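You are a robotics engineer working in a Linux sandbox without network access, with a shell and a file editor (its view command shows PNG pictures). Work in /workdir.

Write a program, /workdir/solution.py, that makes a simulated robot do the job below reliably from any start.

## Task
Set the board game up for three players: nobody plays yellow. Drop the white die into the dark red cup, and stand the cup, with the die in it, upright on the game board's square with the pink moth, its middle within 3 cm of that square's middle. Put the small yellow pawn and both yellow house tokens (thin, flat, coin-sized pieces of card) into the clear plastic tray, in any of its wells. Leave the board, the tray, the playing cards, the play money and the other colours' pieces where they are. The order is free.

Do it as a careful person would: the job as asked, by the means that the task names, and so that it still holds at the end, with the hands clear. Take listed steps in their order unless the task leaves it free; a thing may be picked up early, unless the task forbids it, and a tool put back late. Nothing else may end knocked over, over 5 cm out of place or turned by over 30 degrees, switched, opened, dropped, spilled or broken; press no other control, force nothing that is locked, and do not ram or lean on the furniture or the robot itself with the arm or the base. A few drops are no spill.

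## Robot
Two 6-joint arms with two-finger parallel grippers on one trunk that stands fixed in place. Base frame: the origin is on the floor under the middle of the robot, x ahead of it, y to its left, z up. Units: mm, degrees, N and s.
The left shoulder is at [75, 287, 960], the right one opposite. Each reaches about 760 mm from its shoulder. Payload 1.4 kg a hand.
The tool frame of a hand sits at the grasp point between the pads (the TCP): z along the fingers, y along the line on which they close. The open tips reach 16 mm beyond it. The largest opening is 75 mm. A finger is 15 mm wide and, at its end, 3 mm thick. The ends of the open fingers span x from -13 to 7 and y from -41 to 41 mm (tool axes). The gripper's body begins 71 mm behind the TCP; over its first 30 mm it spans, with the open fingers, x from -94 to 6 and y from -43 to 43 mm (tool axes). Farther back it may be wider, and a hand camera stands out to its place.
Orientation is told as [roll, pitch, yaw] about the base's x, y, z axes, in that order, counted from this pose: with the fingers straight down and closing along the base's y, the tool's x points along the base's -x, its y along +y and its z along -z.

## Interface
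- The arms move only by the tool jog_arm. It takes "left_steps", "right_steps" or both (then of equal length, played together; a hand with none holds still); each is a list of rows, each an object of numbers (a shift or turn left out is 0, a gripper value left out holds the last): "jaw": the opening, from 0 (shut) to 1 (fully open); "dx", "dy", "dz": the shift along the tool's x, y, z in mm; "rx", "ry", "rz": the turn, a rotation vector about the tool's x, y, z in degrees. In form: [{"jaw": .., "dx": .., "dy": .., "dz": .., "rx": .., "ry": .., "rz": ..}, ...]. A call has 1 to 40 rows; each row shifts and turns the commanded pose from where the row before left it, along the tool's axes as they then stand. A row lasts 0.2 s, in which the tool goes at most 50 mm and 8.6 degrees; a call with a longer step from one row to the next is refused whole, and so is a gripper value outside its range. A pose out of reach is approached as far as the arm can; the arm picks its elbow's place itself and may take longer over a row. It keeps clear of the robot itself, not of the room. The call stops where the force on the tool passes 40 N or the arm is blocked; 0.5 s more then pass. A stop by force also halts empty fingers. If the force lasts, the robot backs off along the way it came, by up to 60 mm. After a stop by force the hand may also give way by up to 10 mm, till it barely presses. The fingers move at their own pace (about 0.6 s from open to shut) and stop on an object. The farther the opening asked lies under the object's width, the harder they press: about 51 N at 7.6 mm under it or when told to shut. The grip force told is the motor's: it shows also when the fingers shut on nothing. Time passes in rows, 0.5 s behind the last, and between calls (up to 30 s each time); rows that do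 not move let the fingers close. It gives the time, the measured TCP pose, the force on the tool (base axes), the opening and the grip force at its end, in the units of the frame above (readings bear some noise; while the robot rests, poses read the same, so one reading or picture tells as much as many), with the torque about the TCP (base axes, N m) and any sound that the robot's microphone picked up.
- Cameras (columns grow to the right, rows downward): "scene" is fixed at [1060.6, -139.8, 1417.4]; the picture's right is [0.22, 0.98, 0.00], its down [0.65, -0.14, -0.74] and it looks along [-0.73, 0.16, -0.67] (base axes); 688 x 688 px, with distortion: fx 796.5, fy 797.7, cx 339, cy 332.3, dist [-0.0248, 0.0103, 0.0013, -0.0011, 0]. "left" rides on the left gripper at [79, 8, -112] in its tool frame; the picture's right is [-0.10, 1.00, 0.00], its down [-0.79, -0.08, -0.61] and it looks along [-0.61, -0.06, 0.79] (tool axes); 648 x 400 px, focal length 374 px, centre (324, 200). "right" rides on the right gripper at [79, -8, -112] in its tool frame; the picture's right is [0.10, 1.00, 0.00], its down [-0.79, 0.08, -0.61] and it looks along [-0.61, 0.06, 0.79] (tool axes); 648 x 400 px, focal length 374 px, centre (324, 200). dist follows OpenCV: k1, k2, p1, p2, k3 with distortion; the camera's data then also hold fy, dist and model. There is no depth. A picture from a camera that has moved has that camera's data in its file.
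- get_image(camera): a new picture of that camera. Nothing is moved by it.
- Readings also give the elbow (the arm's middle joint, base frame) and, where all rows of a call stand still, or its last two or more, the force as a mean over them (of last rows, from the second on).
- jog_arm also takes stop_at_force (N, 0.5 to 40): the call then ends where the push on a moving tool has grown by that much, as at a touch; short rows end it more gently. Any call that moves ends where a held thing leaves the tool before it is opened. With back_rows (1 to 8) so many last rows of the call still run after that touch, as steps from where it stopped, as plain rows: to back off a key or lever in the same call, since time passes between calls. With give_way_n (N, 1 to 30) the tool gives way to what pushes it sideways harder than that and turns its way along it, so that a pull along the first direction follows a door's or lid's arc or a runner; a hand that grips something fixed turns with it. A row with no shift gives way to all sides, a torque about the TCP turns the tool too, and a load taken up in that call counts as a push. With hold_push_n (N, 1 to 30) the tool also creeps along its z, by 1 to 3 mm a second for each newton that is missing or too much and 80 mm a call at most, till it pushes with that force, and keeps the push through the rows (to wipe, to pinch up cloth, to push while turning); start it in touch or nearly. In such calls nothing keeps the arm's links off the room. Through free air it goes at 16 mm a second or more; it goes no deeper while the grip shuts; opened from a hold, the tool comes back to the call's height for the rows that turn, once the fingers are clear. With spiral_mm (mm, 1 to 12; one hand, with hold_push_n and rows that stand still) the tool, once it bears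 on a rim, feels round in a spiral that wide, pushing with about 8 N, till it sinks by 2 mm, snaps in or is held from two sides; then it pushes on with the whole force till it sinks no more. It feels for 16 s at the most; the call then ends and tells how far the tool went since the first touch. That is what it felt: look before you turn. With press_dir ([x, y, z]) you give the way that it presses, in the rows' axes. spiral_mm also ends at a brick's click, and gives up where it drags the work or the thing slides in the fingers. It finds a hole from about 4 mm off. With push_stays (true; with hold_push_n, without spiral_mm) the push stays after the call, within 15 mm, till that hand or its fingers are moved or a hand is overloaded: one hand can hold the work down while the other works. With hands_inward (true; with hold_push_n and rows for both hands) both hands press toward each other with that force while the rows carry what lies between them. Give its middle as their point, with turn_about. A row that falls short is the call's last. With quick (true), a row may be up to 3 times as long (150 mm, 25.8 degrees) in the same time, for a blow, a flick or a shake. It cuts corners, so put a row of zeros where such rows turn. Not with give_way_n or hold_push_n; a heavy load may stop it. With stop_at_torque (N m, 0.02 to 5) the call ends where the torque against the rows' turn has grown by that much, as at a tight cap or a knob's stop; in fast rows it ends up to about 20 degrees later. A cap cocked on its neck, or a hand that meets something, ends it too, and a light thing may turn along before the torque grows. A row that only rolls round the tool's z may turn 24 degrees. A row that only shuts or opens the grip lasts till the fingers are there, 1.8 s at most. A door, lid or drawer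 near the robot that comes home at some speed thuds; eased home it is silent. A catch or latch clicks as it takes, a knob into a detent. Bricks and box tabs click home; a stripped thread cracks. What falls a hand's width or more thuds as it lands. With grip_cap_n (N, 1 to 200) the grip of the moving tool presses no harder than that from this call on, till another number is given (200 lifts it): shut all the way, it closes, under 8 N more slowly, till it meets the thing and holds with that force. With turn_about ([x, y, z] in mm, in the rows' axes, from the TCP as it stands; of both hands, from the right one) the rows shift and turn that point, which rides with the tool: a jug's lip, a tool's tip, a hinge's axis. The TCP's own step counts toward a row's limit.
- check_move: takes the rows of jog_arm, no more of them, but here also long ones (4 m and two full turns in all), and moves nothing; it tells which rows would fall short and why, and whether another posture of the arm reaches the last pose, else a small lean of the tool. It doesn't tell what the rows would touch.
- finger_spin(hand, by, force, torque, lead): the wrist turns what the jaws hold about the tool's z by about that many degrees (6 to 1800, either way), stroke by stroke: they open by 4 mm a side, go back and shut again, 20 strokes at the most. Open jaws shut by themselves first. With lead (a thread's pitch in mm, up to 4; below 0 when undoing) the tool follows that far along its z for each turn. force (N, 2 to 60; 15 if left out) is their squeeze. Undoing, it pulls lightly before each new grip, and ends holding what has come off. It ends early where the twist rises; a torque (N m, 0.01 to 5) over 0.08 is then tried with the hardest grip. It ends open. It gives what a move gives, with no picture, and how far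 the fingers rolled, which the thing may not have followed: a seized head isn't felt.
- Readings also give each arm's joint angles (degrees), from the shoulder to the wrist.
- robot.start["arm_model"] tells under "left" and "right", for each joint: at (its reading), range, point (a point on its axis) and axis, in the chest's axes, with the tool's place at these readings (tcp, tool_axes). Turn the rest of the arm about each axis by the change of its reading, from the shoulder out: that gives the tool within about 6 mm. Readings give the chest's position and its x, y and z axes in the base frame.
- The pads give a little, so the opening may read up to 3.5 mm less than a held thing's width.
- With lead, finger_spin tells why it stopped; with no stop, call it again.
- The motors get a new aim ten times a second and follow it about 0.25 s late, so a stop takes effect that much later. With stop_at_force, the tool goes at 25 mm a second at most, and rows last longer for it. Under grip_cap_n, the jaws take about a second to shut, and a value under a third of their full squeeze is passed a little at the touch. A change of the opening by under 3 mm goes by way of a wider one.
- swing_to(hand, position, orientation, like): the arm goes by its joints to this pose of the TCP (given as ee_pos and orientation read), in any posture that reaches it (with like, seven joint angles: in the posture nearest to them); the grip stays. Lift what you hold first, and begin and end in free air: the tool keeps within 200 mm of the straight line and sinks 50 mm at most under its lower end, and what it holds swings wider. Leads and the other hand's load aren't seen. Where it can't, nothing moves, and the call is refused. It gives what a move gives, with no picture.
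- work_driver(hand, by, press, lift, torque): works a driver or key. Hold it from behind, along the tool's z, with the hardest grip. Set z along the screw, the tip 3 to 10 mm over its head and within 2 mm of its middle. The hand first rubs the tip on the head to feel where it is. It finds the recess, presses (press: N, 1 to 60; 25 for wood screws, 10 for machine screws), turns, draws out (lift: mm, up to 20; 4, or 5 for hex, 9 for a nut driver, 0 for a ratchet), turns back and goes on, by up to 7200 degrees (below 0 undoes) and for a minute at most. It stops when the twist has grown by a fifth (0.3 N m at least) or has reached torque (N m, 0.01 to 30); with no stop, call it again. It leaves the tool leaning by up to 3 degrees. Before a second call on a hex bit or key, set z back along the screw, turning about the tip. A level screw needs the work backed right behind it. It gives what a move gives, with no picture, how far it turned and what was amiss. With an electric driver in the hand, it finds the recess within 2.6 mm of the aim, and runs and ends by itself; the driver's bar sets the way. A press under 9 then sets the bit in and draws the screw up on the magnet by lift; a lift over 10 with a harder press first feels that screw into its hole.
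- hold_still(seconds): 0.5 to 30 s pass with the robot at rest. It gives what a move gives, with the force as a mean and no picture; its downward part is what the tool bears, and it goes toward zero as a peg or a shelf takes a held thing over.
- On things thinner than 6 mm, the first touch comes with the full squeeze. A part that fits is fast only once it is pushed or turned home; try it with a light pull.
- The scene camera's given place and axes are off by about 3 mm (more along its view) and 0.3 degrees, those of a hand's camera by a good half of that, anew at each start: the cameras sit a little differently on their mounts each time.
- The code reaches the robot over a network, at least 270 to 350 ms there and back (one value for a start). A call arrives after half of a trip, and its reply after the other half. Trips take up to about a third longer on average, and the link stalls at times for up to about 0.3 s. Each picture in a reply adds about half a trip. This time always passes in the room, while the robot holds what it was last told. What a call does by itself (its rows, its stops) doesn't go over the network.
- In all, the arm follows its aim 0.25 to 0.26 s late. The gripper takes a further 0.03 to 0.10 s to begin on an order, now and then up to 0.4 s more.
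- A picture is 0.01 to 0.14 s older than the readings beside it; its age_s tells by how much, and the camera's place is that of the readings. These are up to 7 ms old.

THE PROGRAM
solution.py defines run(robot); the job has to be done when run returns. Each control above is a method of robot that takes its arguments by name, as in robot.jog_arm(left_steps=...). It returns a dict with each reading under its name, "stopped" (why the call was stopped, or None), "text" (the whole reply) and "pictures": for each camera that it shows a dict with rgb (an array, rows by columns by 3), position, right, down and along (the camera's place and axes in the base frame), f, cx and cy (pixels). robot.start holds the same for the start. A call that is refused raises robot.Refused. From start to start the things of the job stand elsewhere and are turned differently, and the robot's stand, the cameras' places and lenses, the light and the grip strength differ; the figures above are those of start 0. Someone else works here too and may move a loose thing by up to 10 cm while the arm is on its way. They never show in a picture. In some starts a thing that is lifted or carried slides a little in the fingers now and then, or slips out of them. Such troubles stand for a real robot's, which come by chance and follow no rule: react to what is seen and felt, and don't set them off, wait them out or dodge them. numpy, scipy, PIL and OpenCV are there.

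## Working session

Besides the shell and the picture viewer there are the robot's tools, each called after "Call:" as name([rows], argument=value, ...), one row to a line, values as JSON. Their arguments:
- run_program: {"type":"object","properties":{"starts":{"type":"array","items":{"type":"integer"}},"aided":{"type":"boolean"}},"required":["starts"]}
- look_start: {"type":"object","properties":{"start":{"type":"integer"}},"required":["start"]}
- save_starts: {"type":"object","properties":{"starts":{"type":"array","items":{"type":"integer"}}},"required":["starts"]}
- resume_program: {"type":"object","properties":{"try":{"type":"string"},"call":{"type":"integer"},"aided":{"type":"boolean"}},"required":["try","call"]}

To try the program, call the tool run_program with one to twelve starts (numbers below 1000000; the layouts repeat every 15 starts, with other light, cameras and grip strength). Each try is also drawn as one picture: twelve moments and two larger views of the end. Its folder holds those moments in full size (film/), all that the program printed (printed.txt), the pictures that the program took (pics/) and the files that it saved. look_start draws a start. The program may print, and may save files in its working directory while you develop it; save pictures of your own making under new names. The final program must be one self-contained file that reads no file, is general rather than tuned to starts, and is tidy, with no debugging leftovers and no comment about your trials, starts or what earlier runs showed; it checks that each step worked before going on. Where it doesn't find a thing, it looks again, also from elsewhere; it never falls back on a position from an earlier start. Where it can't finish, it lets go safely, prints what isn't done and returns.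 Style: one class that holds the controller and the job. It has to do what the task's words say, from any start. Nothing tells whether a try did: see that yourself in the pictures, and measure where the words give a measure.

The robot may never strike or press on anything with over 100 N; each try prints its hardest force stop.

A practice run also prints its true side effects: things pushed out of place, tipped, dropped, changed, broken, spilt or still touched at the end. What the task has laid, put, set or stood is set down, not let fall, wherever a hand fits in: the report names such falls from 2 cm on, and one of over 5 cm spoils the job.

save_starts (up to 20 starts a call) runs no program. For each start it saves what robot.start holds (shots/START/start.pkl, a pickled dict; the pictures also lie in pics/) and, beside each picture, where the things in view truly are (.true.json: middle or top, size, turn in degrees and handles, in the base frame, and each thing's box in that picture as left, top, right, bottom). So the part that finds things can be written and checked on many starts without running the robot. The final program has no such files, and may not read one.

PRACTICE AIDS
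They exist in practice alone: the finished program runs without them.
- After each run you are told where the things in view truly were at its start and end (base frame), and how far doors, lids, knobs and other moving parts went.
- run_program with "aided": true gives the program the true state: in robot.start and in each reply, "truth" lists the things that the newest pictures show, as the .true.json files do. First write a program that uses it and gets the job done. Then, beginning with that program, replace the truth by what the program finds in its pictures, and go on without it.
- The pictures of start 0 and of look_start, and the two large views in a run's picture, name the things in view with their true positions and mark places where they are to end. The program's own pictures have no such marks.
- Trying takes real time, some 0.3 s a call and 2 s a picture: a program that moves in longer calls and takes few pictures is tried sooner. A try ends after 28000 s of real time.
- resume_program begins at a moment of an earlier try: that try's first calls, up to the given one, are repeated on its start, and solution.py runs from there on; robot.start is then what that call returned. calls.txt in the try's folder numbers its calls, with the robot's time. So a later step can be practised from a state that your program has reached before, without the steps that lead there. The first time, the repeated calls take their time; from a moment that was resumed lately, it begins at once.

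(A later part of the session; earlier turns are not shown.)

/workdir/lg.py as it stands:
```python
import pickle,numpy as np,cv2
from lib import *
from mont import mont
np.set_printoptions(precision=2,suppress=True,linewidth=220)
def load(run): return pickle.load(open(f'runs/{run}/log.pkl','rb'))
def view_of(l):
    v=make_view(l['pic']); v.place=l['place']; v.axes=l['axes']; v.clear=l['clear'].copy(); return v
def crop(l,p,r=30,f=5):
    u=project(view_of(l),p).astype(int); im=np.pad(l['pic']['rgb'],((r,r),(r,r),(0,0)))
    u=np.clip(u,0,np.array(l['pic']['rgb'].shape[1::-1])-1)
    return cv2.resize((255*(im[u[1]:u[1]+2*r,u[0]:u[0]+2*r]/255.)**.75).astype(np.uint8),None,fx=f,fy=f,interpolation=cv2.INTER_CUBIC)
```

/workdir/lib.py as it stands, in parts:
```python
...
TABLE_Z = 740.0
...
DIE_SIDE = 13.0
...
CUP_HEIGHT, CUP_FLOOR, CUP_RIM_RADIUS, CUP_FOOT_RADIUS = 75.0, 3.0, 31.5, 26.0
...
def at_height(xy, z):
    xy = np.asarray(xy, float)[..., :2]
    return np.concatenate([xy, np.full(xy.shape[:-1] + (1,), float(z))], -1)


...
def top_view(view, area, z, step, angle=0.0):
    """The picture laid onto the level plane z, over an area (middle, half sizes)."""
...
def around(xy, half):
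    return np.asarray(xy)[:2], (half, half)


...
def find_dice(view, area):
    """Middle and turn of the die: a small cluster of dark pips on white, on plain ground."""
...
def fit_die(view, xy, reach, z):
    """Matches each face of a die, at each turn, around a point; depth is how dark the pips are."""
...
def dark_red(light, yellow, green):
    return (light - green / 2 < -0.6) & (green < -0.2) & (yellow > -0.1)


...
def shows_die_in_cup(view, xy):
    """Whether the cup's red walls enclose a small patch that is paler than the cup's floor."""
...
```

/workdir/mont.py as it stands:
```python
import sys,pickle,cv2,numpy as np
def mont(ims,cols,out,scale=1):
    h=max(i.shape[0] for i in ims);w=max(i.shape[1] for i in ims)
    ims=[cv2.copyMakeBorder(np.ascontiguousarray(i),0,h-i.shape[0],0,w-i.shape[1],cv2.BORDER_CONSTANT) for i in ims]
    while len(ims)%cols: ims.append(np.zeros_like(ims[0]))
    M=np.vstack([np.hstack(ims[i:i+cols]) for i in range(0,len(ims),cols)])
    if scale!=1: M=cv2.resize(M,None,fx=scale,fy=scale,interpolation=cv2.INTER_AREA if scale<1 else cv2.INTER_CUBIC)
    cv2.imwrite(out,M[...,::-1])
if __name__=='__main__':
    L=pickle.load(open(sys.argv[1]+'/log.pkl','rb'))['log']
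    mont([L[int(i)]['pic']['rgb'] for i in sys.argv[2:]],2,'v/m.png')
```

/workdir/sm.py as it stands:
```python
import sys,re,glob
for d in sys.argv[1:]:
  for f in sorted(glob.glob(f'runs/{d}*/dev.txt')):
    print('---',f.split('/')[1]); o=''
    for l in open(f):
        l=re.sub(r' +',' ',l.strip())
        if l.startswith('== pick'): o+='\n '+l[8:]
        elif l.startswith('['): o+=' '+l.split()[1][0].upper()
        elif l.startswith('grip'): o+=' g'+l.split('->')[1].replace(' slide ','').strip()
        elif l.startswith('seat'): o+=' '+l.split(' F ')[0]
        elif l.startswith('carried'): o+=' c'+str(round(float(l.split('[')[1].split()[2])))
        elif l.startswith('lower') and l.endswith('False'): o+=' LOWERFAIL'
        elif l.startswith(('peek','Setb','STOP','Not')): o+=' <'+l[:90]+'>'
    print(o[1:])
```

```bash
cd /workdir && python sm.py 027
```

```text
--- 027_start102
S
 die R R g12.4[5.7 2.1] c846 R g22.7[0.6 0.2] R <peek True> S
 cup R R g60.6[-2. -0.7] c820 S g74.7[-0.6 -1. ] S
 token L L seat [0.23, 0.01, -0.13] roll 0.0 pitch -1 yaw 0 g19.4[-0.1 0.9] c801 S g29.4[0.2 0.1] L S
 token L L seat [0.33, 0.06, -0.09] roll -0.3 pitch 0 yaw 0 g19.6[0. 1.1] c798 S g29.6[-0.1 -0.2] L S
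 pawn L L g25.6[ 0.5 -1. ] c789 S g35.6[0.1 0.2] L S
--- 027_start106
S
 die L L g12.2[1.7 1.7] c853 L <Setback: no clear pose is in reach.> c841 g22.2[-0.1 0.1] S
 die L L g12.2[ 4.7 -0.5] c852 L g22.3[ 0.5 -0.2] R <Setback: a move ended early: right hand out of reach, approached as far as the arm can.> S L L R L R L L L R
 die <Setback: no hand can take the die to its place.> S
 cup R R g60.1[-1.5 -0.1] c821 S g75.2[-2.2 -0.4] S
 token L L seat [0.15, -0.21, -0.21, -0.12] roll -0.2 pitch 1 yaw 0 g19.4[0.3 0.5] c799 S g29.5[-0.1 -0.2] L S
 token L L seat [0.06, -0.0] roll 0.0 pitch 0 yaw 0 g19.4[0.1 0.2] c792 S g29.7[-1.7 0.8] L S
 pawn L L g25.3[0.1 1.2] c793 S g35.4[-0.2 -0.6] L S
 die R R R R <Setback: the die does not show from close by.> S
 die R R R R R R <Setback: the die does not show from close by.> S
 die R R R R R <Setback: the die does not show from close by.> S
 die R R R R <Setback: the die does not show from close by.> S
 die R R R R R <Setback: the die does not show from close by.> S
 die R R R R R <Setback: the die does not show from close by.> S <Not done: the die is not in the cup.>
--- 027_start107
S
 die R R g12.7[ 0.5 -0.4] c846 R g22.6[-0.2 -0.1] R <peek True> S
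 cup R R g60.1[ 0.2 -0.5] c819 S g75.0[ 0. -0.1] S
 token L L seat [0.09, -0.06] roll -0.0 pitch 1 yaw 0 g19.3[0.3 0.3] c802 S g29.0[-0.1 0. ] L S
 token L L seat [0.23, -0.1, -0.17] roll -0.2 pitch 0 yaw 0 g19.1[-1.2 0.2] c798 S <STOP stopped in row 5 (left hand): the held thing left the tool; the commanded pose is now> <Setback: a move ended early: stopped in row 5 (left hand): the held thing left the tool; t> c794 g24.9[-0.1 -0.1] S
 pawn L L g25.9[ 0.6 -0.6] c802 S g35.9[-0.2 -0.4] L S
--- 027_start108
S
 die R R g12.4[ 1.1 -0.1] c847 R g22.6[-0.2 -0.1] R <peek True> S
 cup R R g60.1[-0.4 -0.3] c820 S g74.8[-1.2 -0.4] S
 token L L seat [0.2, -0.19, -0.14, -0.16] roll 0.0 pitch 0 yaw 0 g19.6[0.2 0.6] <STOP stopped in row 4 (left hand): the held thing left the tool; the commanded pose is now> <Setback: a move ended early: stopped in row 4 (left hand): the held thing left the tool; t> c778 g25.0[-0.6 -0.2] S
 token L L seat [-0.19, 0.1, 0.16] roll 0.4 pitch 0 yaw 0 g19.4[-0.4 -1.7] c799 S g29.4[-0.9 0.4] L S
 token L L seat [-0.15, 0.24, 0.08, -0.08] roll 0.0 pitch 0 yaw 0 g19.0[0.3 0.1] <STOP stopped in row 5 (left hand): the held thing left the tool; the commanded pose is now> <Setback: a move ended early: stopped in row 5 (left hand): the held thing left the tool; t> c790 g24.9[0.3 0. ] S
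 pawn L L g25.7[ 0.2 -0.7] c799 S g35.9[0.1 1. ] L S
 token L L seat [0.35, -0.07, -0.23] roll 0.2 pitch -32 yaw 0 g19.0[1.6 0. ] c799 S g29.3[0.6 0.1] L S
--- 027_start109
S
 die R R <Setback: no die is in sight.> S
 die R R <Setback: no die is in sight.> S
 die R R g12.7[0.4 0.4] c845 R g22.7[-2. -0.8] R <peek True> S
 cup R R g61.4[-0.5 0.7] c820 S g75.1[-2.2 -0.3] S
 token L L seat [0.08, 0.05] roll 0.1 pitch 0 yaw 0 g19.6[-0.4 0.3] c802 S g29.4[-1.2 0.6] L S
 token L L seat [0.0, -0.05] roll 0.1 pitch 1 yaw 0 g19.6[0.2 0.2] c797 S g29.5[-0.2 -0.3] L S
 pawn L L g25.5[ 0.6 -0.3] c802 S g35.7[ 0.2 -0.5] L S
--- 027_start110
S L
 die L <Setback: no die is in sight.> S
 die R <Setback: no die is in sight.> S L
 die L <Setback: no die is in sight.> S
 cup R R g60.1[-0.8 -0.6] c820 S g74.7[ 1.7 -0.3] S
 token L L seat [0.08, -0.16] roll 0.2 pitch 0 yaw 0 g19.5[-0.1 0.2] c803 S g29.6[-0.3 0.3] L S
 token L L seat [-0.23, 0.05, 0.19] roll 0.6 pitch 0 yaw 0 g19.3[-0.1 1.1] c800 S g29.6[-0.2 0. ] L S
 pawn L L g25.6[0.6 0.3] c802 S g35.8[-0.3 0. ] L S
 die R R g12.6[0.3 0.6] c853 R g22.8[ 0.1 -0.4] R <peek True> S
```

```bash
cd /workdir && sed -n 1,50p runs/027_start106/dev.txt | cut -c1-200 | sed 's/unseen.*//' ; grep -A1 -E '^\[' runs/027_start106/dev.txt | grep -oE 'die\[[^|]*' | sed 's/unseen.*//' | tail -22 | tr '\n' ';'; for s in 109 110; do echo; sed -n 1,24p runs/027_start$s/dev.txt | grep -oE '^\[.*|die\[[^|]*|^Setb.*' | sed 's/unseen.*//' | tr '\n' ';'; done
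```

```text
[1 scene t=2.9] 
     cup[ 470. -113.] s0.88 | moth[ 546. -225.] s0.63 | tray[614. 185.]126 s0.82 | token[416. 303.] s0.78 | token[410. 147.] s0.74 | pawn[428.  47.]90 s0.84 | die[460.  10.]70 s0.88   
== pick die
[2 left t=12.9] [399.  32. 884.  -0. -18. -20.]
     pawn[433.  43.]91 s0.89 | die[465.   6.]70 s0.91   
[3 left t=18.7] [461.   4. 798.  -1. -25. -20.]
     die[468.   4.]75 s0.91   
  lower left [462.3   5.7 757.1   0.  -24.  -15. ] miss [-0.4  1.1  3.4  0.4  0.4  0. ] lag [-1.4  2.  14.1  1.1  0.6 -0.2] True
  touch [ 0.1  0.3 -0.6 -0.  -0.   0. ] lag 18.5
  grip left 34.4 -> 12.2 slide [1.7 1.7]
  carried die [ 477.3 -115.6  852.8   -0.1  -30.3  -44.4] w 12.2 12.2
[4 left t=38.7] [ 477. -116.  853.   -0.  -30.  -44.]
     cup[ 474. -128.] s0.93   
Setback: no clear pose is in reach.
  carried die [461.    4.9 841.    0.4 -23.4 -15.2] w 12.2 12.2
  lower left [462.    7.1 761.9   0.4 -23.6 -15. ] miss [ 0.5  0.1  0.7 -0.3 -0.4  0.4] lag [ 1.7 -2.7  7.9 -0.3 -0.7  0.2] True
  grip left 12.2 -> 22.2 slide [-0.1  0.1]
[5 scene t=58.2] 
     moth[ 551. -233.] s1.00 | tray[620. 182.]126 s0.81 | token[420. 298.] s0.78 | token[415. 142.] s0.74 | pawn[432.  41.]91 s0.89 | cup[469. -88.] s0.89 | die[462.   6.]75 s0.86   
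== pick die
[6 left t=68.1] [400.  25. 881.   1. -17. -16.]
     pawn[431.  41.]91 s0.90 | die[461.   7.]75 s0.92   
[7 left t=74.1] [456.   6. 797.  -0. -19. -15.]
     die[461.   8.]75 s0.82   
  lower left [455.5   9.  757.1   0.  -18.  -15. ] miss [-1.3  1.  -0.2  0.2  0.6 -0.2] lag [ 0.2 -1.4  7.9 -0.1 -0.4  0.2] True
  touch [-0.2 -0.1 -0.4 -0.  -0.  -0.1] lag 12.5
  grip left 34.1 -> 12.2 slide [ 4.7 -0.5]
  carried die [465.1 -83.6 852.5   0.  -24.5 -29.8] w 12.2 12.2
[8 left t=91.2] [465. -83. 852.   0. -25. -30.]
     cup[469. -92.] s0.92   
  lower left [465.1 -89.9 806.3   0.  -24.  -30. ] miss [-1.7  0.4 -5.6  0.2  0.4 -0.3] lag [ 1.2 -0.4  4.1  0.2 -0.3 -0.3] True
  grip left 12.2 -> 22.3 slide [ 0.5 -0.2]
[9 right t=112.5] [ 474. -112.  867.    0.    8.  -75.]
Setback: a move ended early: right hand out of reach, approached as far as the arm can.
[10 scene t=119.3] 
     moth[ 551. -233.] s1.00 | tray[619. 182.]126 s0.82 | token[419. 299.] s0.78 | token[414. 142.] s0.73 | pawn[431.  41.]91 s0.90 | cup[469. -90.] s0.92   
[11 left t=129.7] [383.  11. 925.   1.  -0.  -0.]
     token[413. 142.] s1.06 | pawn[431.  42.]89 s0.87   
[12 left t=134.7] [382. 190. 923.  -1.   1.   0.]
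     token[419. 298.] s1.09 | token[413. 142.] s1.08 | pawn[431.  41.]90 s0.90   
[13 right t=143.2] [ 380. -170.  926.    0.    0.   -0.]
        
[14 left t=151.4] [381. 368. 925.  -1.  -0.   0.]
     token[417. 299.] s1.10   
[15 right t=159.2] [ 379. -329.  926.   -0.   -0.    0.]
        
[16 left t=167.7] [381. 494. 930.  -1.  -1.   0.]
     token[417. 299.] s1.03   
[17 left t=174.6] [446.  24. 920.   3. -17.  -2.]
     cup[468. -87.] s0.91   
die[460.  10.]70 s0.88   ;die[465.   6.]70 s0.91   ;die[468.   4.]75 s0.91   ;die[462.   6.]75 s0.86   ;die[461.   7.]75 s0.92   ;die[461.   8.]75 s0.82   ;die[ 646. -127.]90 s0.80 ;die[ 517. -267.]45 s0.78   ;die[ 518. -269.]45 s0.63   ;die[ 518. -269.]45 s0.63   ;die[ 519. -270.]45 s0.65   ;die[ 518. -270.]45 s0.62   ;die[ 519. -269.]45 s0.66 ;
[1 scene t=2.7] ;die[458.  29.]5 s0.81   ;[2 right t=13.6] [356.  16. 878.   0. -32.   5.];die[447.  36.]0 s0.83   ;[3 right t=19.4] [441.  39. 796.   1. -32.  -0.];Setback: no die is in sight.;[4 scene t=27.1] ;die[448.  35.]5 s0.82   ;[5 right t=36.4] [369.  27. 879.   0. -23.   5.];die[449.  36.]0 s0.86   ;[6 right t=42.8] [441.  40. 796.   1. -32.  -0.];Setback: no die is in sight.;[7 scene t=50.8] ;die[448.  36.]5 s0.81   ;[8 right t=60.4] [368.  28. 881.   0. -23.   5.];die[449.  36.]0 s0.84   ;[9 right t=66.7] [441.  40. 797.   1. -32.  -0.];die[449.  36.]0 s0.71   ;
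[1 scene t=2.8] ;[2 left t=12.4] [327.  11. 927.  -1.  -0.  -0.];die[332. -33.]65 s0.80   ;[3 left t=18.1] [277.  -6. 878.  -0. -18. -24.];Setback: no die is in sight.;[4 scene t=24.5] ;die[ 440. -236.]45 s0.80 ;[5 right t=33.7] [ 414. -261.  885.   -0.   -6.   45.];Setback: no die is in sight.;[6 scene t=40.1] ;[7 left t=49.8] [324.  10. 927.   0.  -2.   0.];die[334. -32.]65 s0.81   ;[8 left t=56.2] [278.  -5. 878.  -1. -17. -24.];Setback: no die is in sight.;[9 scene t=62.5] ;
```

```bash
cd /workdir && python - <<'E'
from lg import *
ims=[]
for run,die,idx in (('027_start109',(449,37,753),(1,2,3,5,6,9)),('027_start110',(338,-24,753),(1,2,3,4,5,7))):
    L=load(run)
    for i in idx:
        l=L[i-1]; v=view_of(l)
        d=[p for k,p in l['things'] if k=='die']
        F=find_dice(v,around(die,40)); f=fit_die(v,np.array(die[:2],float),22,753)
        print(run,i,l['cam'],[(x.xy.round(),round(x.score,2)) for x in F],'fit',f.xy.round(),round(f.score,2),round(f.depth,2))
        c=crop(l,at_height(f.xy,750),40,2.7); cv2.putText(c,str(i),(5,25),0,.8,(255,255,0),2); ims.append(c)
mont(ims,6,'v/m.png',1)
E
```

```text
027_start109 1 scene [(array([459.,  29.]), np.float64(0.81))] fit [459.  29.] 0.81 0.68
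027_start109 2 right [(array([449.,  37.]), np.float64(0.85))] fit [449.  37.] 0.85 0.72
027_start109 3 right [] fit [454.  35.] 0.8 0.73
027_start109 5 right [(array([449.,  36.]), np.float64(0.85))] fit [449.  36.] 0.84 0.8
027_start109 6 right [] fit [452.  35.] 0.79 0.72
027_start109 9 right [(array([451.,  35.]), np.float64(0.73))] fit [451.  35.] 0.72 0.75
027_start110 1 scene [(array([336., -24.]), np.float64(0.75)), (array([292., -40.]), np.float64(0.75))] fit [322. -39.] 0.76 0.57
027_start110 2 left [(array([331., -43.]), np.float64(0.82))] fit [331. -44.] 0.82 0.54
027_start110 3 left [] fit [336. -36.] 0.91 0.49
027_start110 4 scene [(array([332., -35.]), np.float64(0.75))] fit [332. -35.] 0.75 0.97
027_start110 5 right [(array([348.,  -4.]), np.float64(0.91))] fit [349.  -4.] 0.93 0.9
027_start110 7 left [(array([334., -33.]), np.float64(0.81)), (array([318.,   5.]), np.float64(0.62))] fit [334. -33.] 0.81 0.56
```

View /workdir/v/m.png

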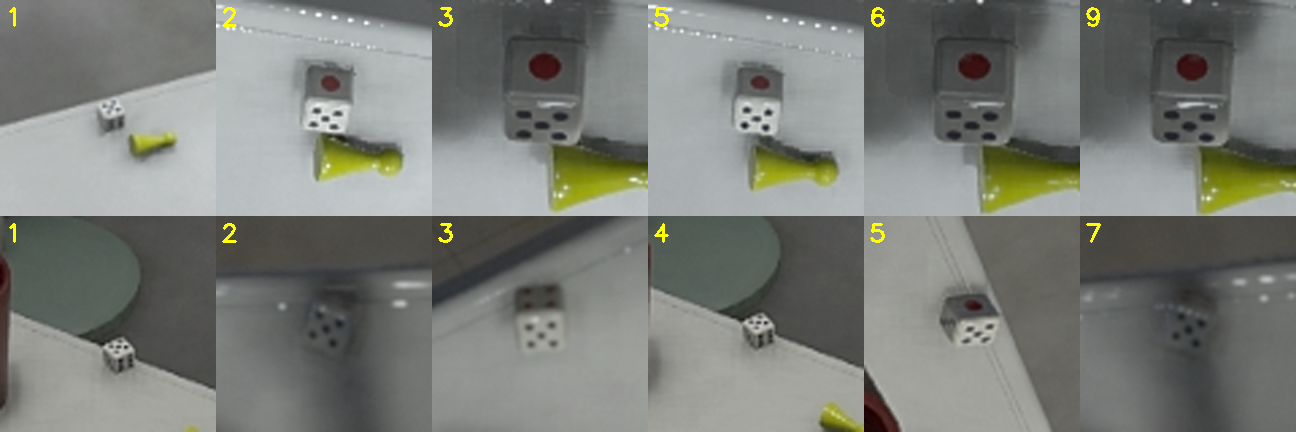

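```bash
cd /workdir && python - <<'E'
from lg import *
L=load('027_start106'); l=L[8]; v=view_of(l); xy=[p for k,p in l['things'] if k=='cup'][0]
print(shows_die_in_cup(v,xy))
top = top_view(v, around(xy, 75), TABLE_Z + CUP_FLOOR + DIE_SIDE, 0.7)
red = ndimage.binary_closing(dark_red(top.light, top.yellow, top.green) & top.seen, np.ones((3, 3)))
enclosed = ndimage.binary_fill_holes(red | ~top.seen & ndimage.maximum_filter(red, 31)) & top.seen & ~red
disc = cv2.getStructuringElement(cv2.MORPH_ELLIPSE, (29, 29))
pale = ndimage.binary_closing(cv2.morphologyEx(top.light, cv2.MORPH_TOPHAT, disc) > 0.3, np.ones((5, 5)))
g=lambda a: cv2.resize(np.dstack([np.clip(a*255,0,255).astype(np.uint8)]*3),(400,400))
im=(255*(l['pic']['rgb']/255.)**.75).astype(np.uint8)
cv2.imwrite('v/m.png',np.hstack([im,g(np.exp(top.light*.7)),g(red*.3+enclosed*.3+(pale&enclosed)*.7)])[...,::-1])
E
```

```text
False
```

View /workdir/v/m.png

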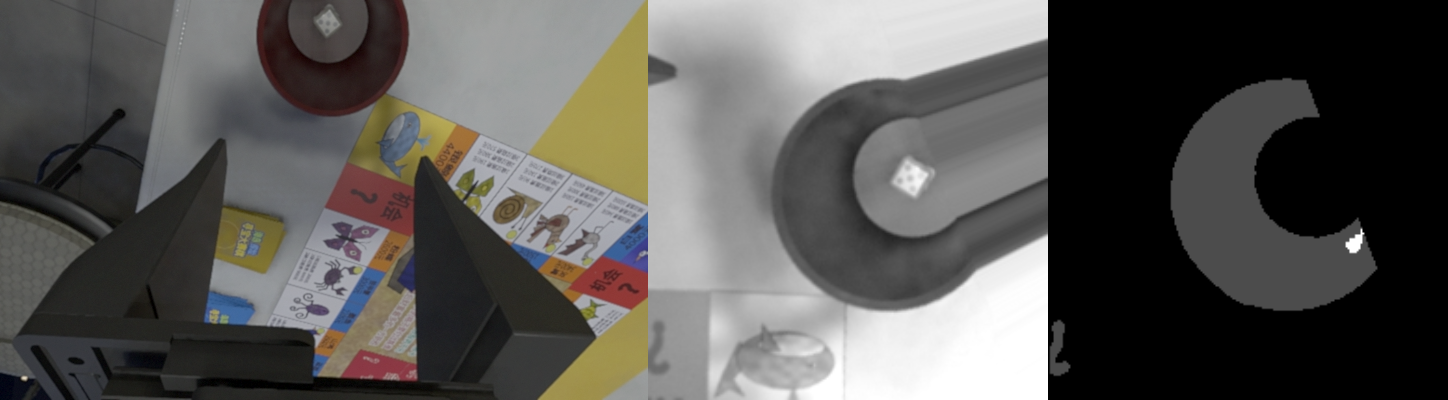

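```bash
cd /workdir && ls && wc -l src/*.py && cat build.sh && cat src/10_head.py
```

```text
__pycache__
a1.py
a2.py
a3.pkl
a3.py
a4.py
a5.py
a6.py
a7.py
a7b.py
a8.py
build.sh
cam.py
data.py
dev.py
e4.py
exp1.py
exp2.py
exp3.py
exp4.py
exp5.py
exp6.py
lg.py
lib.py
mont.py
old
pics
pv.py
runs
shots
sm.py
solution.py
src
src_dev.py
start0
t1.py
t2.py
t3.py
t4.py
t5.py
t6.py
t7.py
t8.py
tr.py
v
vw.py
  177 src/10_head.py
  395 src/20_vision.py
   48 src/30_kinds.py
  647 src/40_ctrl.py
 1267 total
cd /workdir; cat src/*.py > lib.py
if [ "$1" = final ]; then cp lib.py solution.py; else cat lib.py src_dev.py > solution.py; fi
"""Sets the board game up for three players.

The die goes into the dark red cup, the cup onto the board's pink moth square, and the yellow
pawn and both yellow house tokens into the clear tray.  Units: mm, degrees, N.  A pose is
[x, y, z, roll, pitch, yaw] of a hand's TCP; a negative pitch leans the fingers outward.
"""
from collections import Counter
from contextlib import suppress
from functools import partial
from types import SimpleNamespace

import cv2
import numpy as np
from scipy import ndimage
from scipy.optimize import minimize
from scipy.spatial.transform import Rotation

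# The robot.
HANDS = ("left", "right")
JOINTS = [0, 1, 3, 4, 5, 6]             # the readings' third joint does not exist
TOOL_DOWN = np.diag([-1.0, 1.0, -1.0])  # tool axes at zero roll, pitch and yaw
SHOULDERS = {"left": np.array([75.0, 287.0, 960.0]), "right": np.array([75.0, -287.0, 960.0])}
PARK = {"left": np.array([240.0, 300, 1000, 0, 0, 0]), "right": np.array([240.0, -300, 1000, 0, 0, 0])}
WRIST = (-44.0, 0.0, -240.0)            # the forearm's end in tool axes
CAMERA = (79.0, 0.0, -112.0)
REACH, WRIST_TURN = 505.0, 105.0        # from shoulder to wrist; yaw against the arm's direction
FULL_OPENING = 75.0
TIP = 16.0                              # the fingertips' reach beyond the TCP
# Sections through a finger: tool z, least and greatest tool x, thickness.
FINGER = np.array([[TIP, -6, 6, 3], [-25, -42, 9, 11], [-40, -62, 10, 19],
                   [-48, -96, 10, 23], [-72, -96, 12, 24]])
HAND_PLAY = [0.2] * 3 + [1.0] * 3       # the part of a hand's error that changes with every move
SAG = 5.0                               # how far a rising hand stays under its command

# The table and the things.
TABLE_Z = 740.0
TRAVEL_Z, LOOK_Z, SEARCH_Z = 865.0, 885.0, 925.0
WORK_AREA = (np.array([550.0, 70.0]), (290.0, 480.0))  # middle and half sizes
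TOKEN_RADIUS = 10.5
DIE_SIDE = 13.0
PAWN_AXIS_HEIGHT = 5.5
CUP_HEIGHT, CUP_FLOOR, CUP_RIM_RADIUS, CUP_FOOT_RADIUS = 75.0, 3.0, 31.5, 26.0
BOARD_CORNERS = [(x, y) for x in (-33, 400) for y in (-285, 120)]  # from the moth square's middle
TRAY_HEIGHT, TRAY_FLOOR, TRAY_HALF, TRAY_DIVIDER = 26.0, 3.5, (94, 132), -30
# The floors of the tray's wells in its own axes: middle and half sizes.
WELLS = [((0, 50), (82, 70)), ((46, -80), (36, 39)), ((-46, -80), (36, 39))]
DIE_FACES = [[(0, 0)], [(-1, -1), (1, 1)], [(-1, -1), (0, 0), (1, 1)],
             [(-1, -1), (-1, 1), (1, -1), (1, 1)],
             [(-1, -1), (-1, 1), (0, 0), (1, -1), (1, 1)],
             [(-1, -1), (-1, 0), (-1, 1), (1, -1), (1, 0), (1, 1)]]


class Setback(Exception):
    """A step did not work out; the job goes on from a fresh look."""


# ---------------------------------------------------------------- geometry

def turn(vector):
    """The matrix of a rotation vector given in degrees."""
    return Rotation.from_rotvec(vector, degrees=True).as_matrix()


def heading(angle):
    return np.array([np.cos(np.radians(angle)), np.sin(np.radians(angle))])


def plane_turn(angle):
    """Columns: the x and y axes of a thing turned by this angle."""
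    return np.column_stack([heading(angle), heading(angle + 90)])


def wrapped(angle, period=360):
    return (angle + period / 2) % period - period / 2


def at_height(xy, z):
    xy = np.asarray(xy, float)[..., :2]
    return np.concatenate([xy, np.full(xy.shape[:-1] + (1,), float(z))], -1)


def distance(a, b):
    return np.linalg.norm(np.asarray(a)[..., :2] - np.asarray(b)[..., :2], axis=-1)


def tool_axes(pose):
    return Rotation.from_euler("xyz", pose[..., 3:], degrees=True).as_matrix() @ TOOL_DOWN


def in_base(pose, points):
    """Points given in tool axes, at one pose or at each of many."""
    return np.atleast_2d(points) @ np.swapaxes(tool_axes(pose), -1, -2) + pose[..., None, :3]


def pose_with(tool_point, place, orientation):
    """The pose at which a point of the tool lies at a place."""
    pose = np.r_[place, orientation].astype(float)
    return np.r_[pose[:3] - tool_axes(pose) @ tool_point, orientation]


def touching_pose(tool_point, xy, orientation):
    """The pose with a point of the tool over xy and the fingertips on the table."""
    pose = pose_with(tool_point, at_height(xy, 0), orientation)
    tips = in_base(pose, [(x, 0, TIP) for x in FINGER[0, 1:3]])
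    return raised(pose, TABLE_Z - tips[:, 2].min())


def raised(pose, height):
    return pose + np.multiply.outer(height, [0, 0, 1, 0, 0, 0])


def at_least(pose, z):
    return raised(pose, np.maximum(z - pose[..., 2], 0))


def lookout(pose):
    """A high pose from which the hand's camera sees the surroundings of a low one."""
    axes = tool_axes(pose)
    back = axes[:, 2] * (LOOK_Z - pose[2]) / axes[2, 2] + 15 * axes[:, 0]
    return pose + np.r_[back, 0, 0, 0]


def disturbed(pose, error):
    """A pose after a turn (error[:3]) about its TCP and a shift (error[3:])."""
    axes = turn(error[:3]) @ tool_axes(pose) @ TOOL_DOWN
    roll, pitch, yaw = Rotation.from_matrix(axes).as_euler("xyz", degrees=True)
    return np.r_[pose[:3] + error[3:], roll, pitch, pose[5] + wrapped(yaw - pose[5])]


def pressing(hand, pose, depth):
    """The command that makes a hand on the table push straight down.

    The soft arm yields mostly at its shoulder, so the command has to turn about that.
    """
    arm = pose[:3] - SHOULDERS[hand]
    swing = np.cross((0, 0, 1), arm) * depth / (arm[:2] @ arm[:2])
    return disturbed(pose, np.r_[np.degrees(swing), np.cross(swing, arm)])


def strain(hand, poses):
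    """How hard poses are for an arm: over 1 where it cannot reach them from above."""
    arm = in_base(at_least(poses, TRAVEL_Z), WRIST)[..., 0, :] - SHOULDERS[hand]
    twist = poses[..., 5] - np.degrees(np.arctan2(arm[..., 1], arm[..., 0]))
    return np.maximum(np.linalg.norm(arm, axis=-1) / REACH, np.abs(twist) / WRIST_TURN)


def joint_axes(model, angles):
    """The directions of an arm's joint axes at the given joint angles."""
    rotation, axes = np.eye(3), []
    for joint in JOINTS:
        axes.append(rotation @ model["axis"][joint])
        rotation = turn(axes[-1] * (angles[joint] - model["at"][joint])) @ rotation
    return np.array(axes)


def hand_solids(opening):
    """The gripper as convex solids, each given by its corners in tool axes."""
    def section(row, side):
        z, x0, x1, thickness = row
        return [(x, side * (opening / 2 + y), z) for x in (x0, x1) for y in (0, thickness)]

    solids = [np.array(section(a, side) + section(b, side))
              for side in (-1, 1) for a, b in zip(FINGER, FINGER[1:])]
    body = [(x, y, z) for x in (-96, 10) for y in (-45, 45) for z in (-62, -85)]
    return solids + [np.array(body, float)]


def hand_points(opening):
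    """Points all over the outside of the fingers, the gripper's body and the camera."""
    points = []
    for z in (16, 10, 4, -2, -8, -14, -20, -28, -36, -48, -60):
        x0, x1, thickness = (np.interp(-z, -FINGER[:, 0], column) for column in FINGER.T[1:])
        points += [(x, side * (opening / 2 + y), z) for side in (-1, 1) for y in (0, thickness)
                   for x in np.linspace(x0, x1, int((x1 - x0) / 20) + 2)]
    points += [(x, y, -62) for x in np.linspace(-96, 10, 5) for y in (-45, -15, 15, 45)]
    points += [(x, y, -92) for x in (50, 78, 105) for y in (-32, 0, 32)]
    return np.array(points)
```

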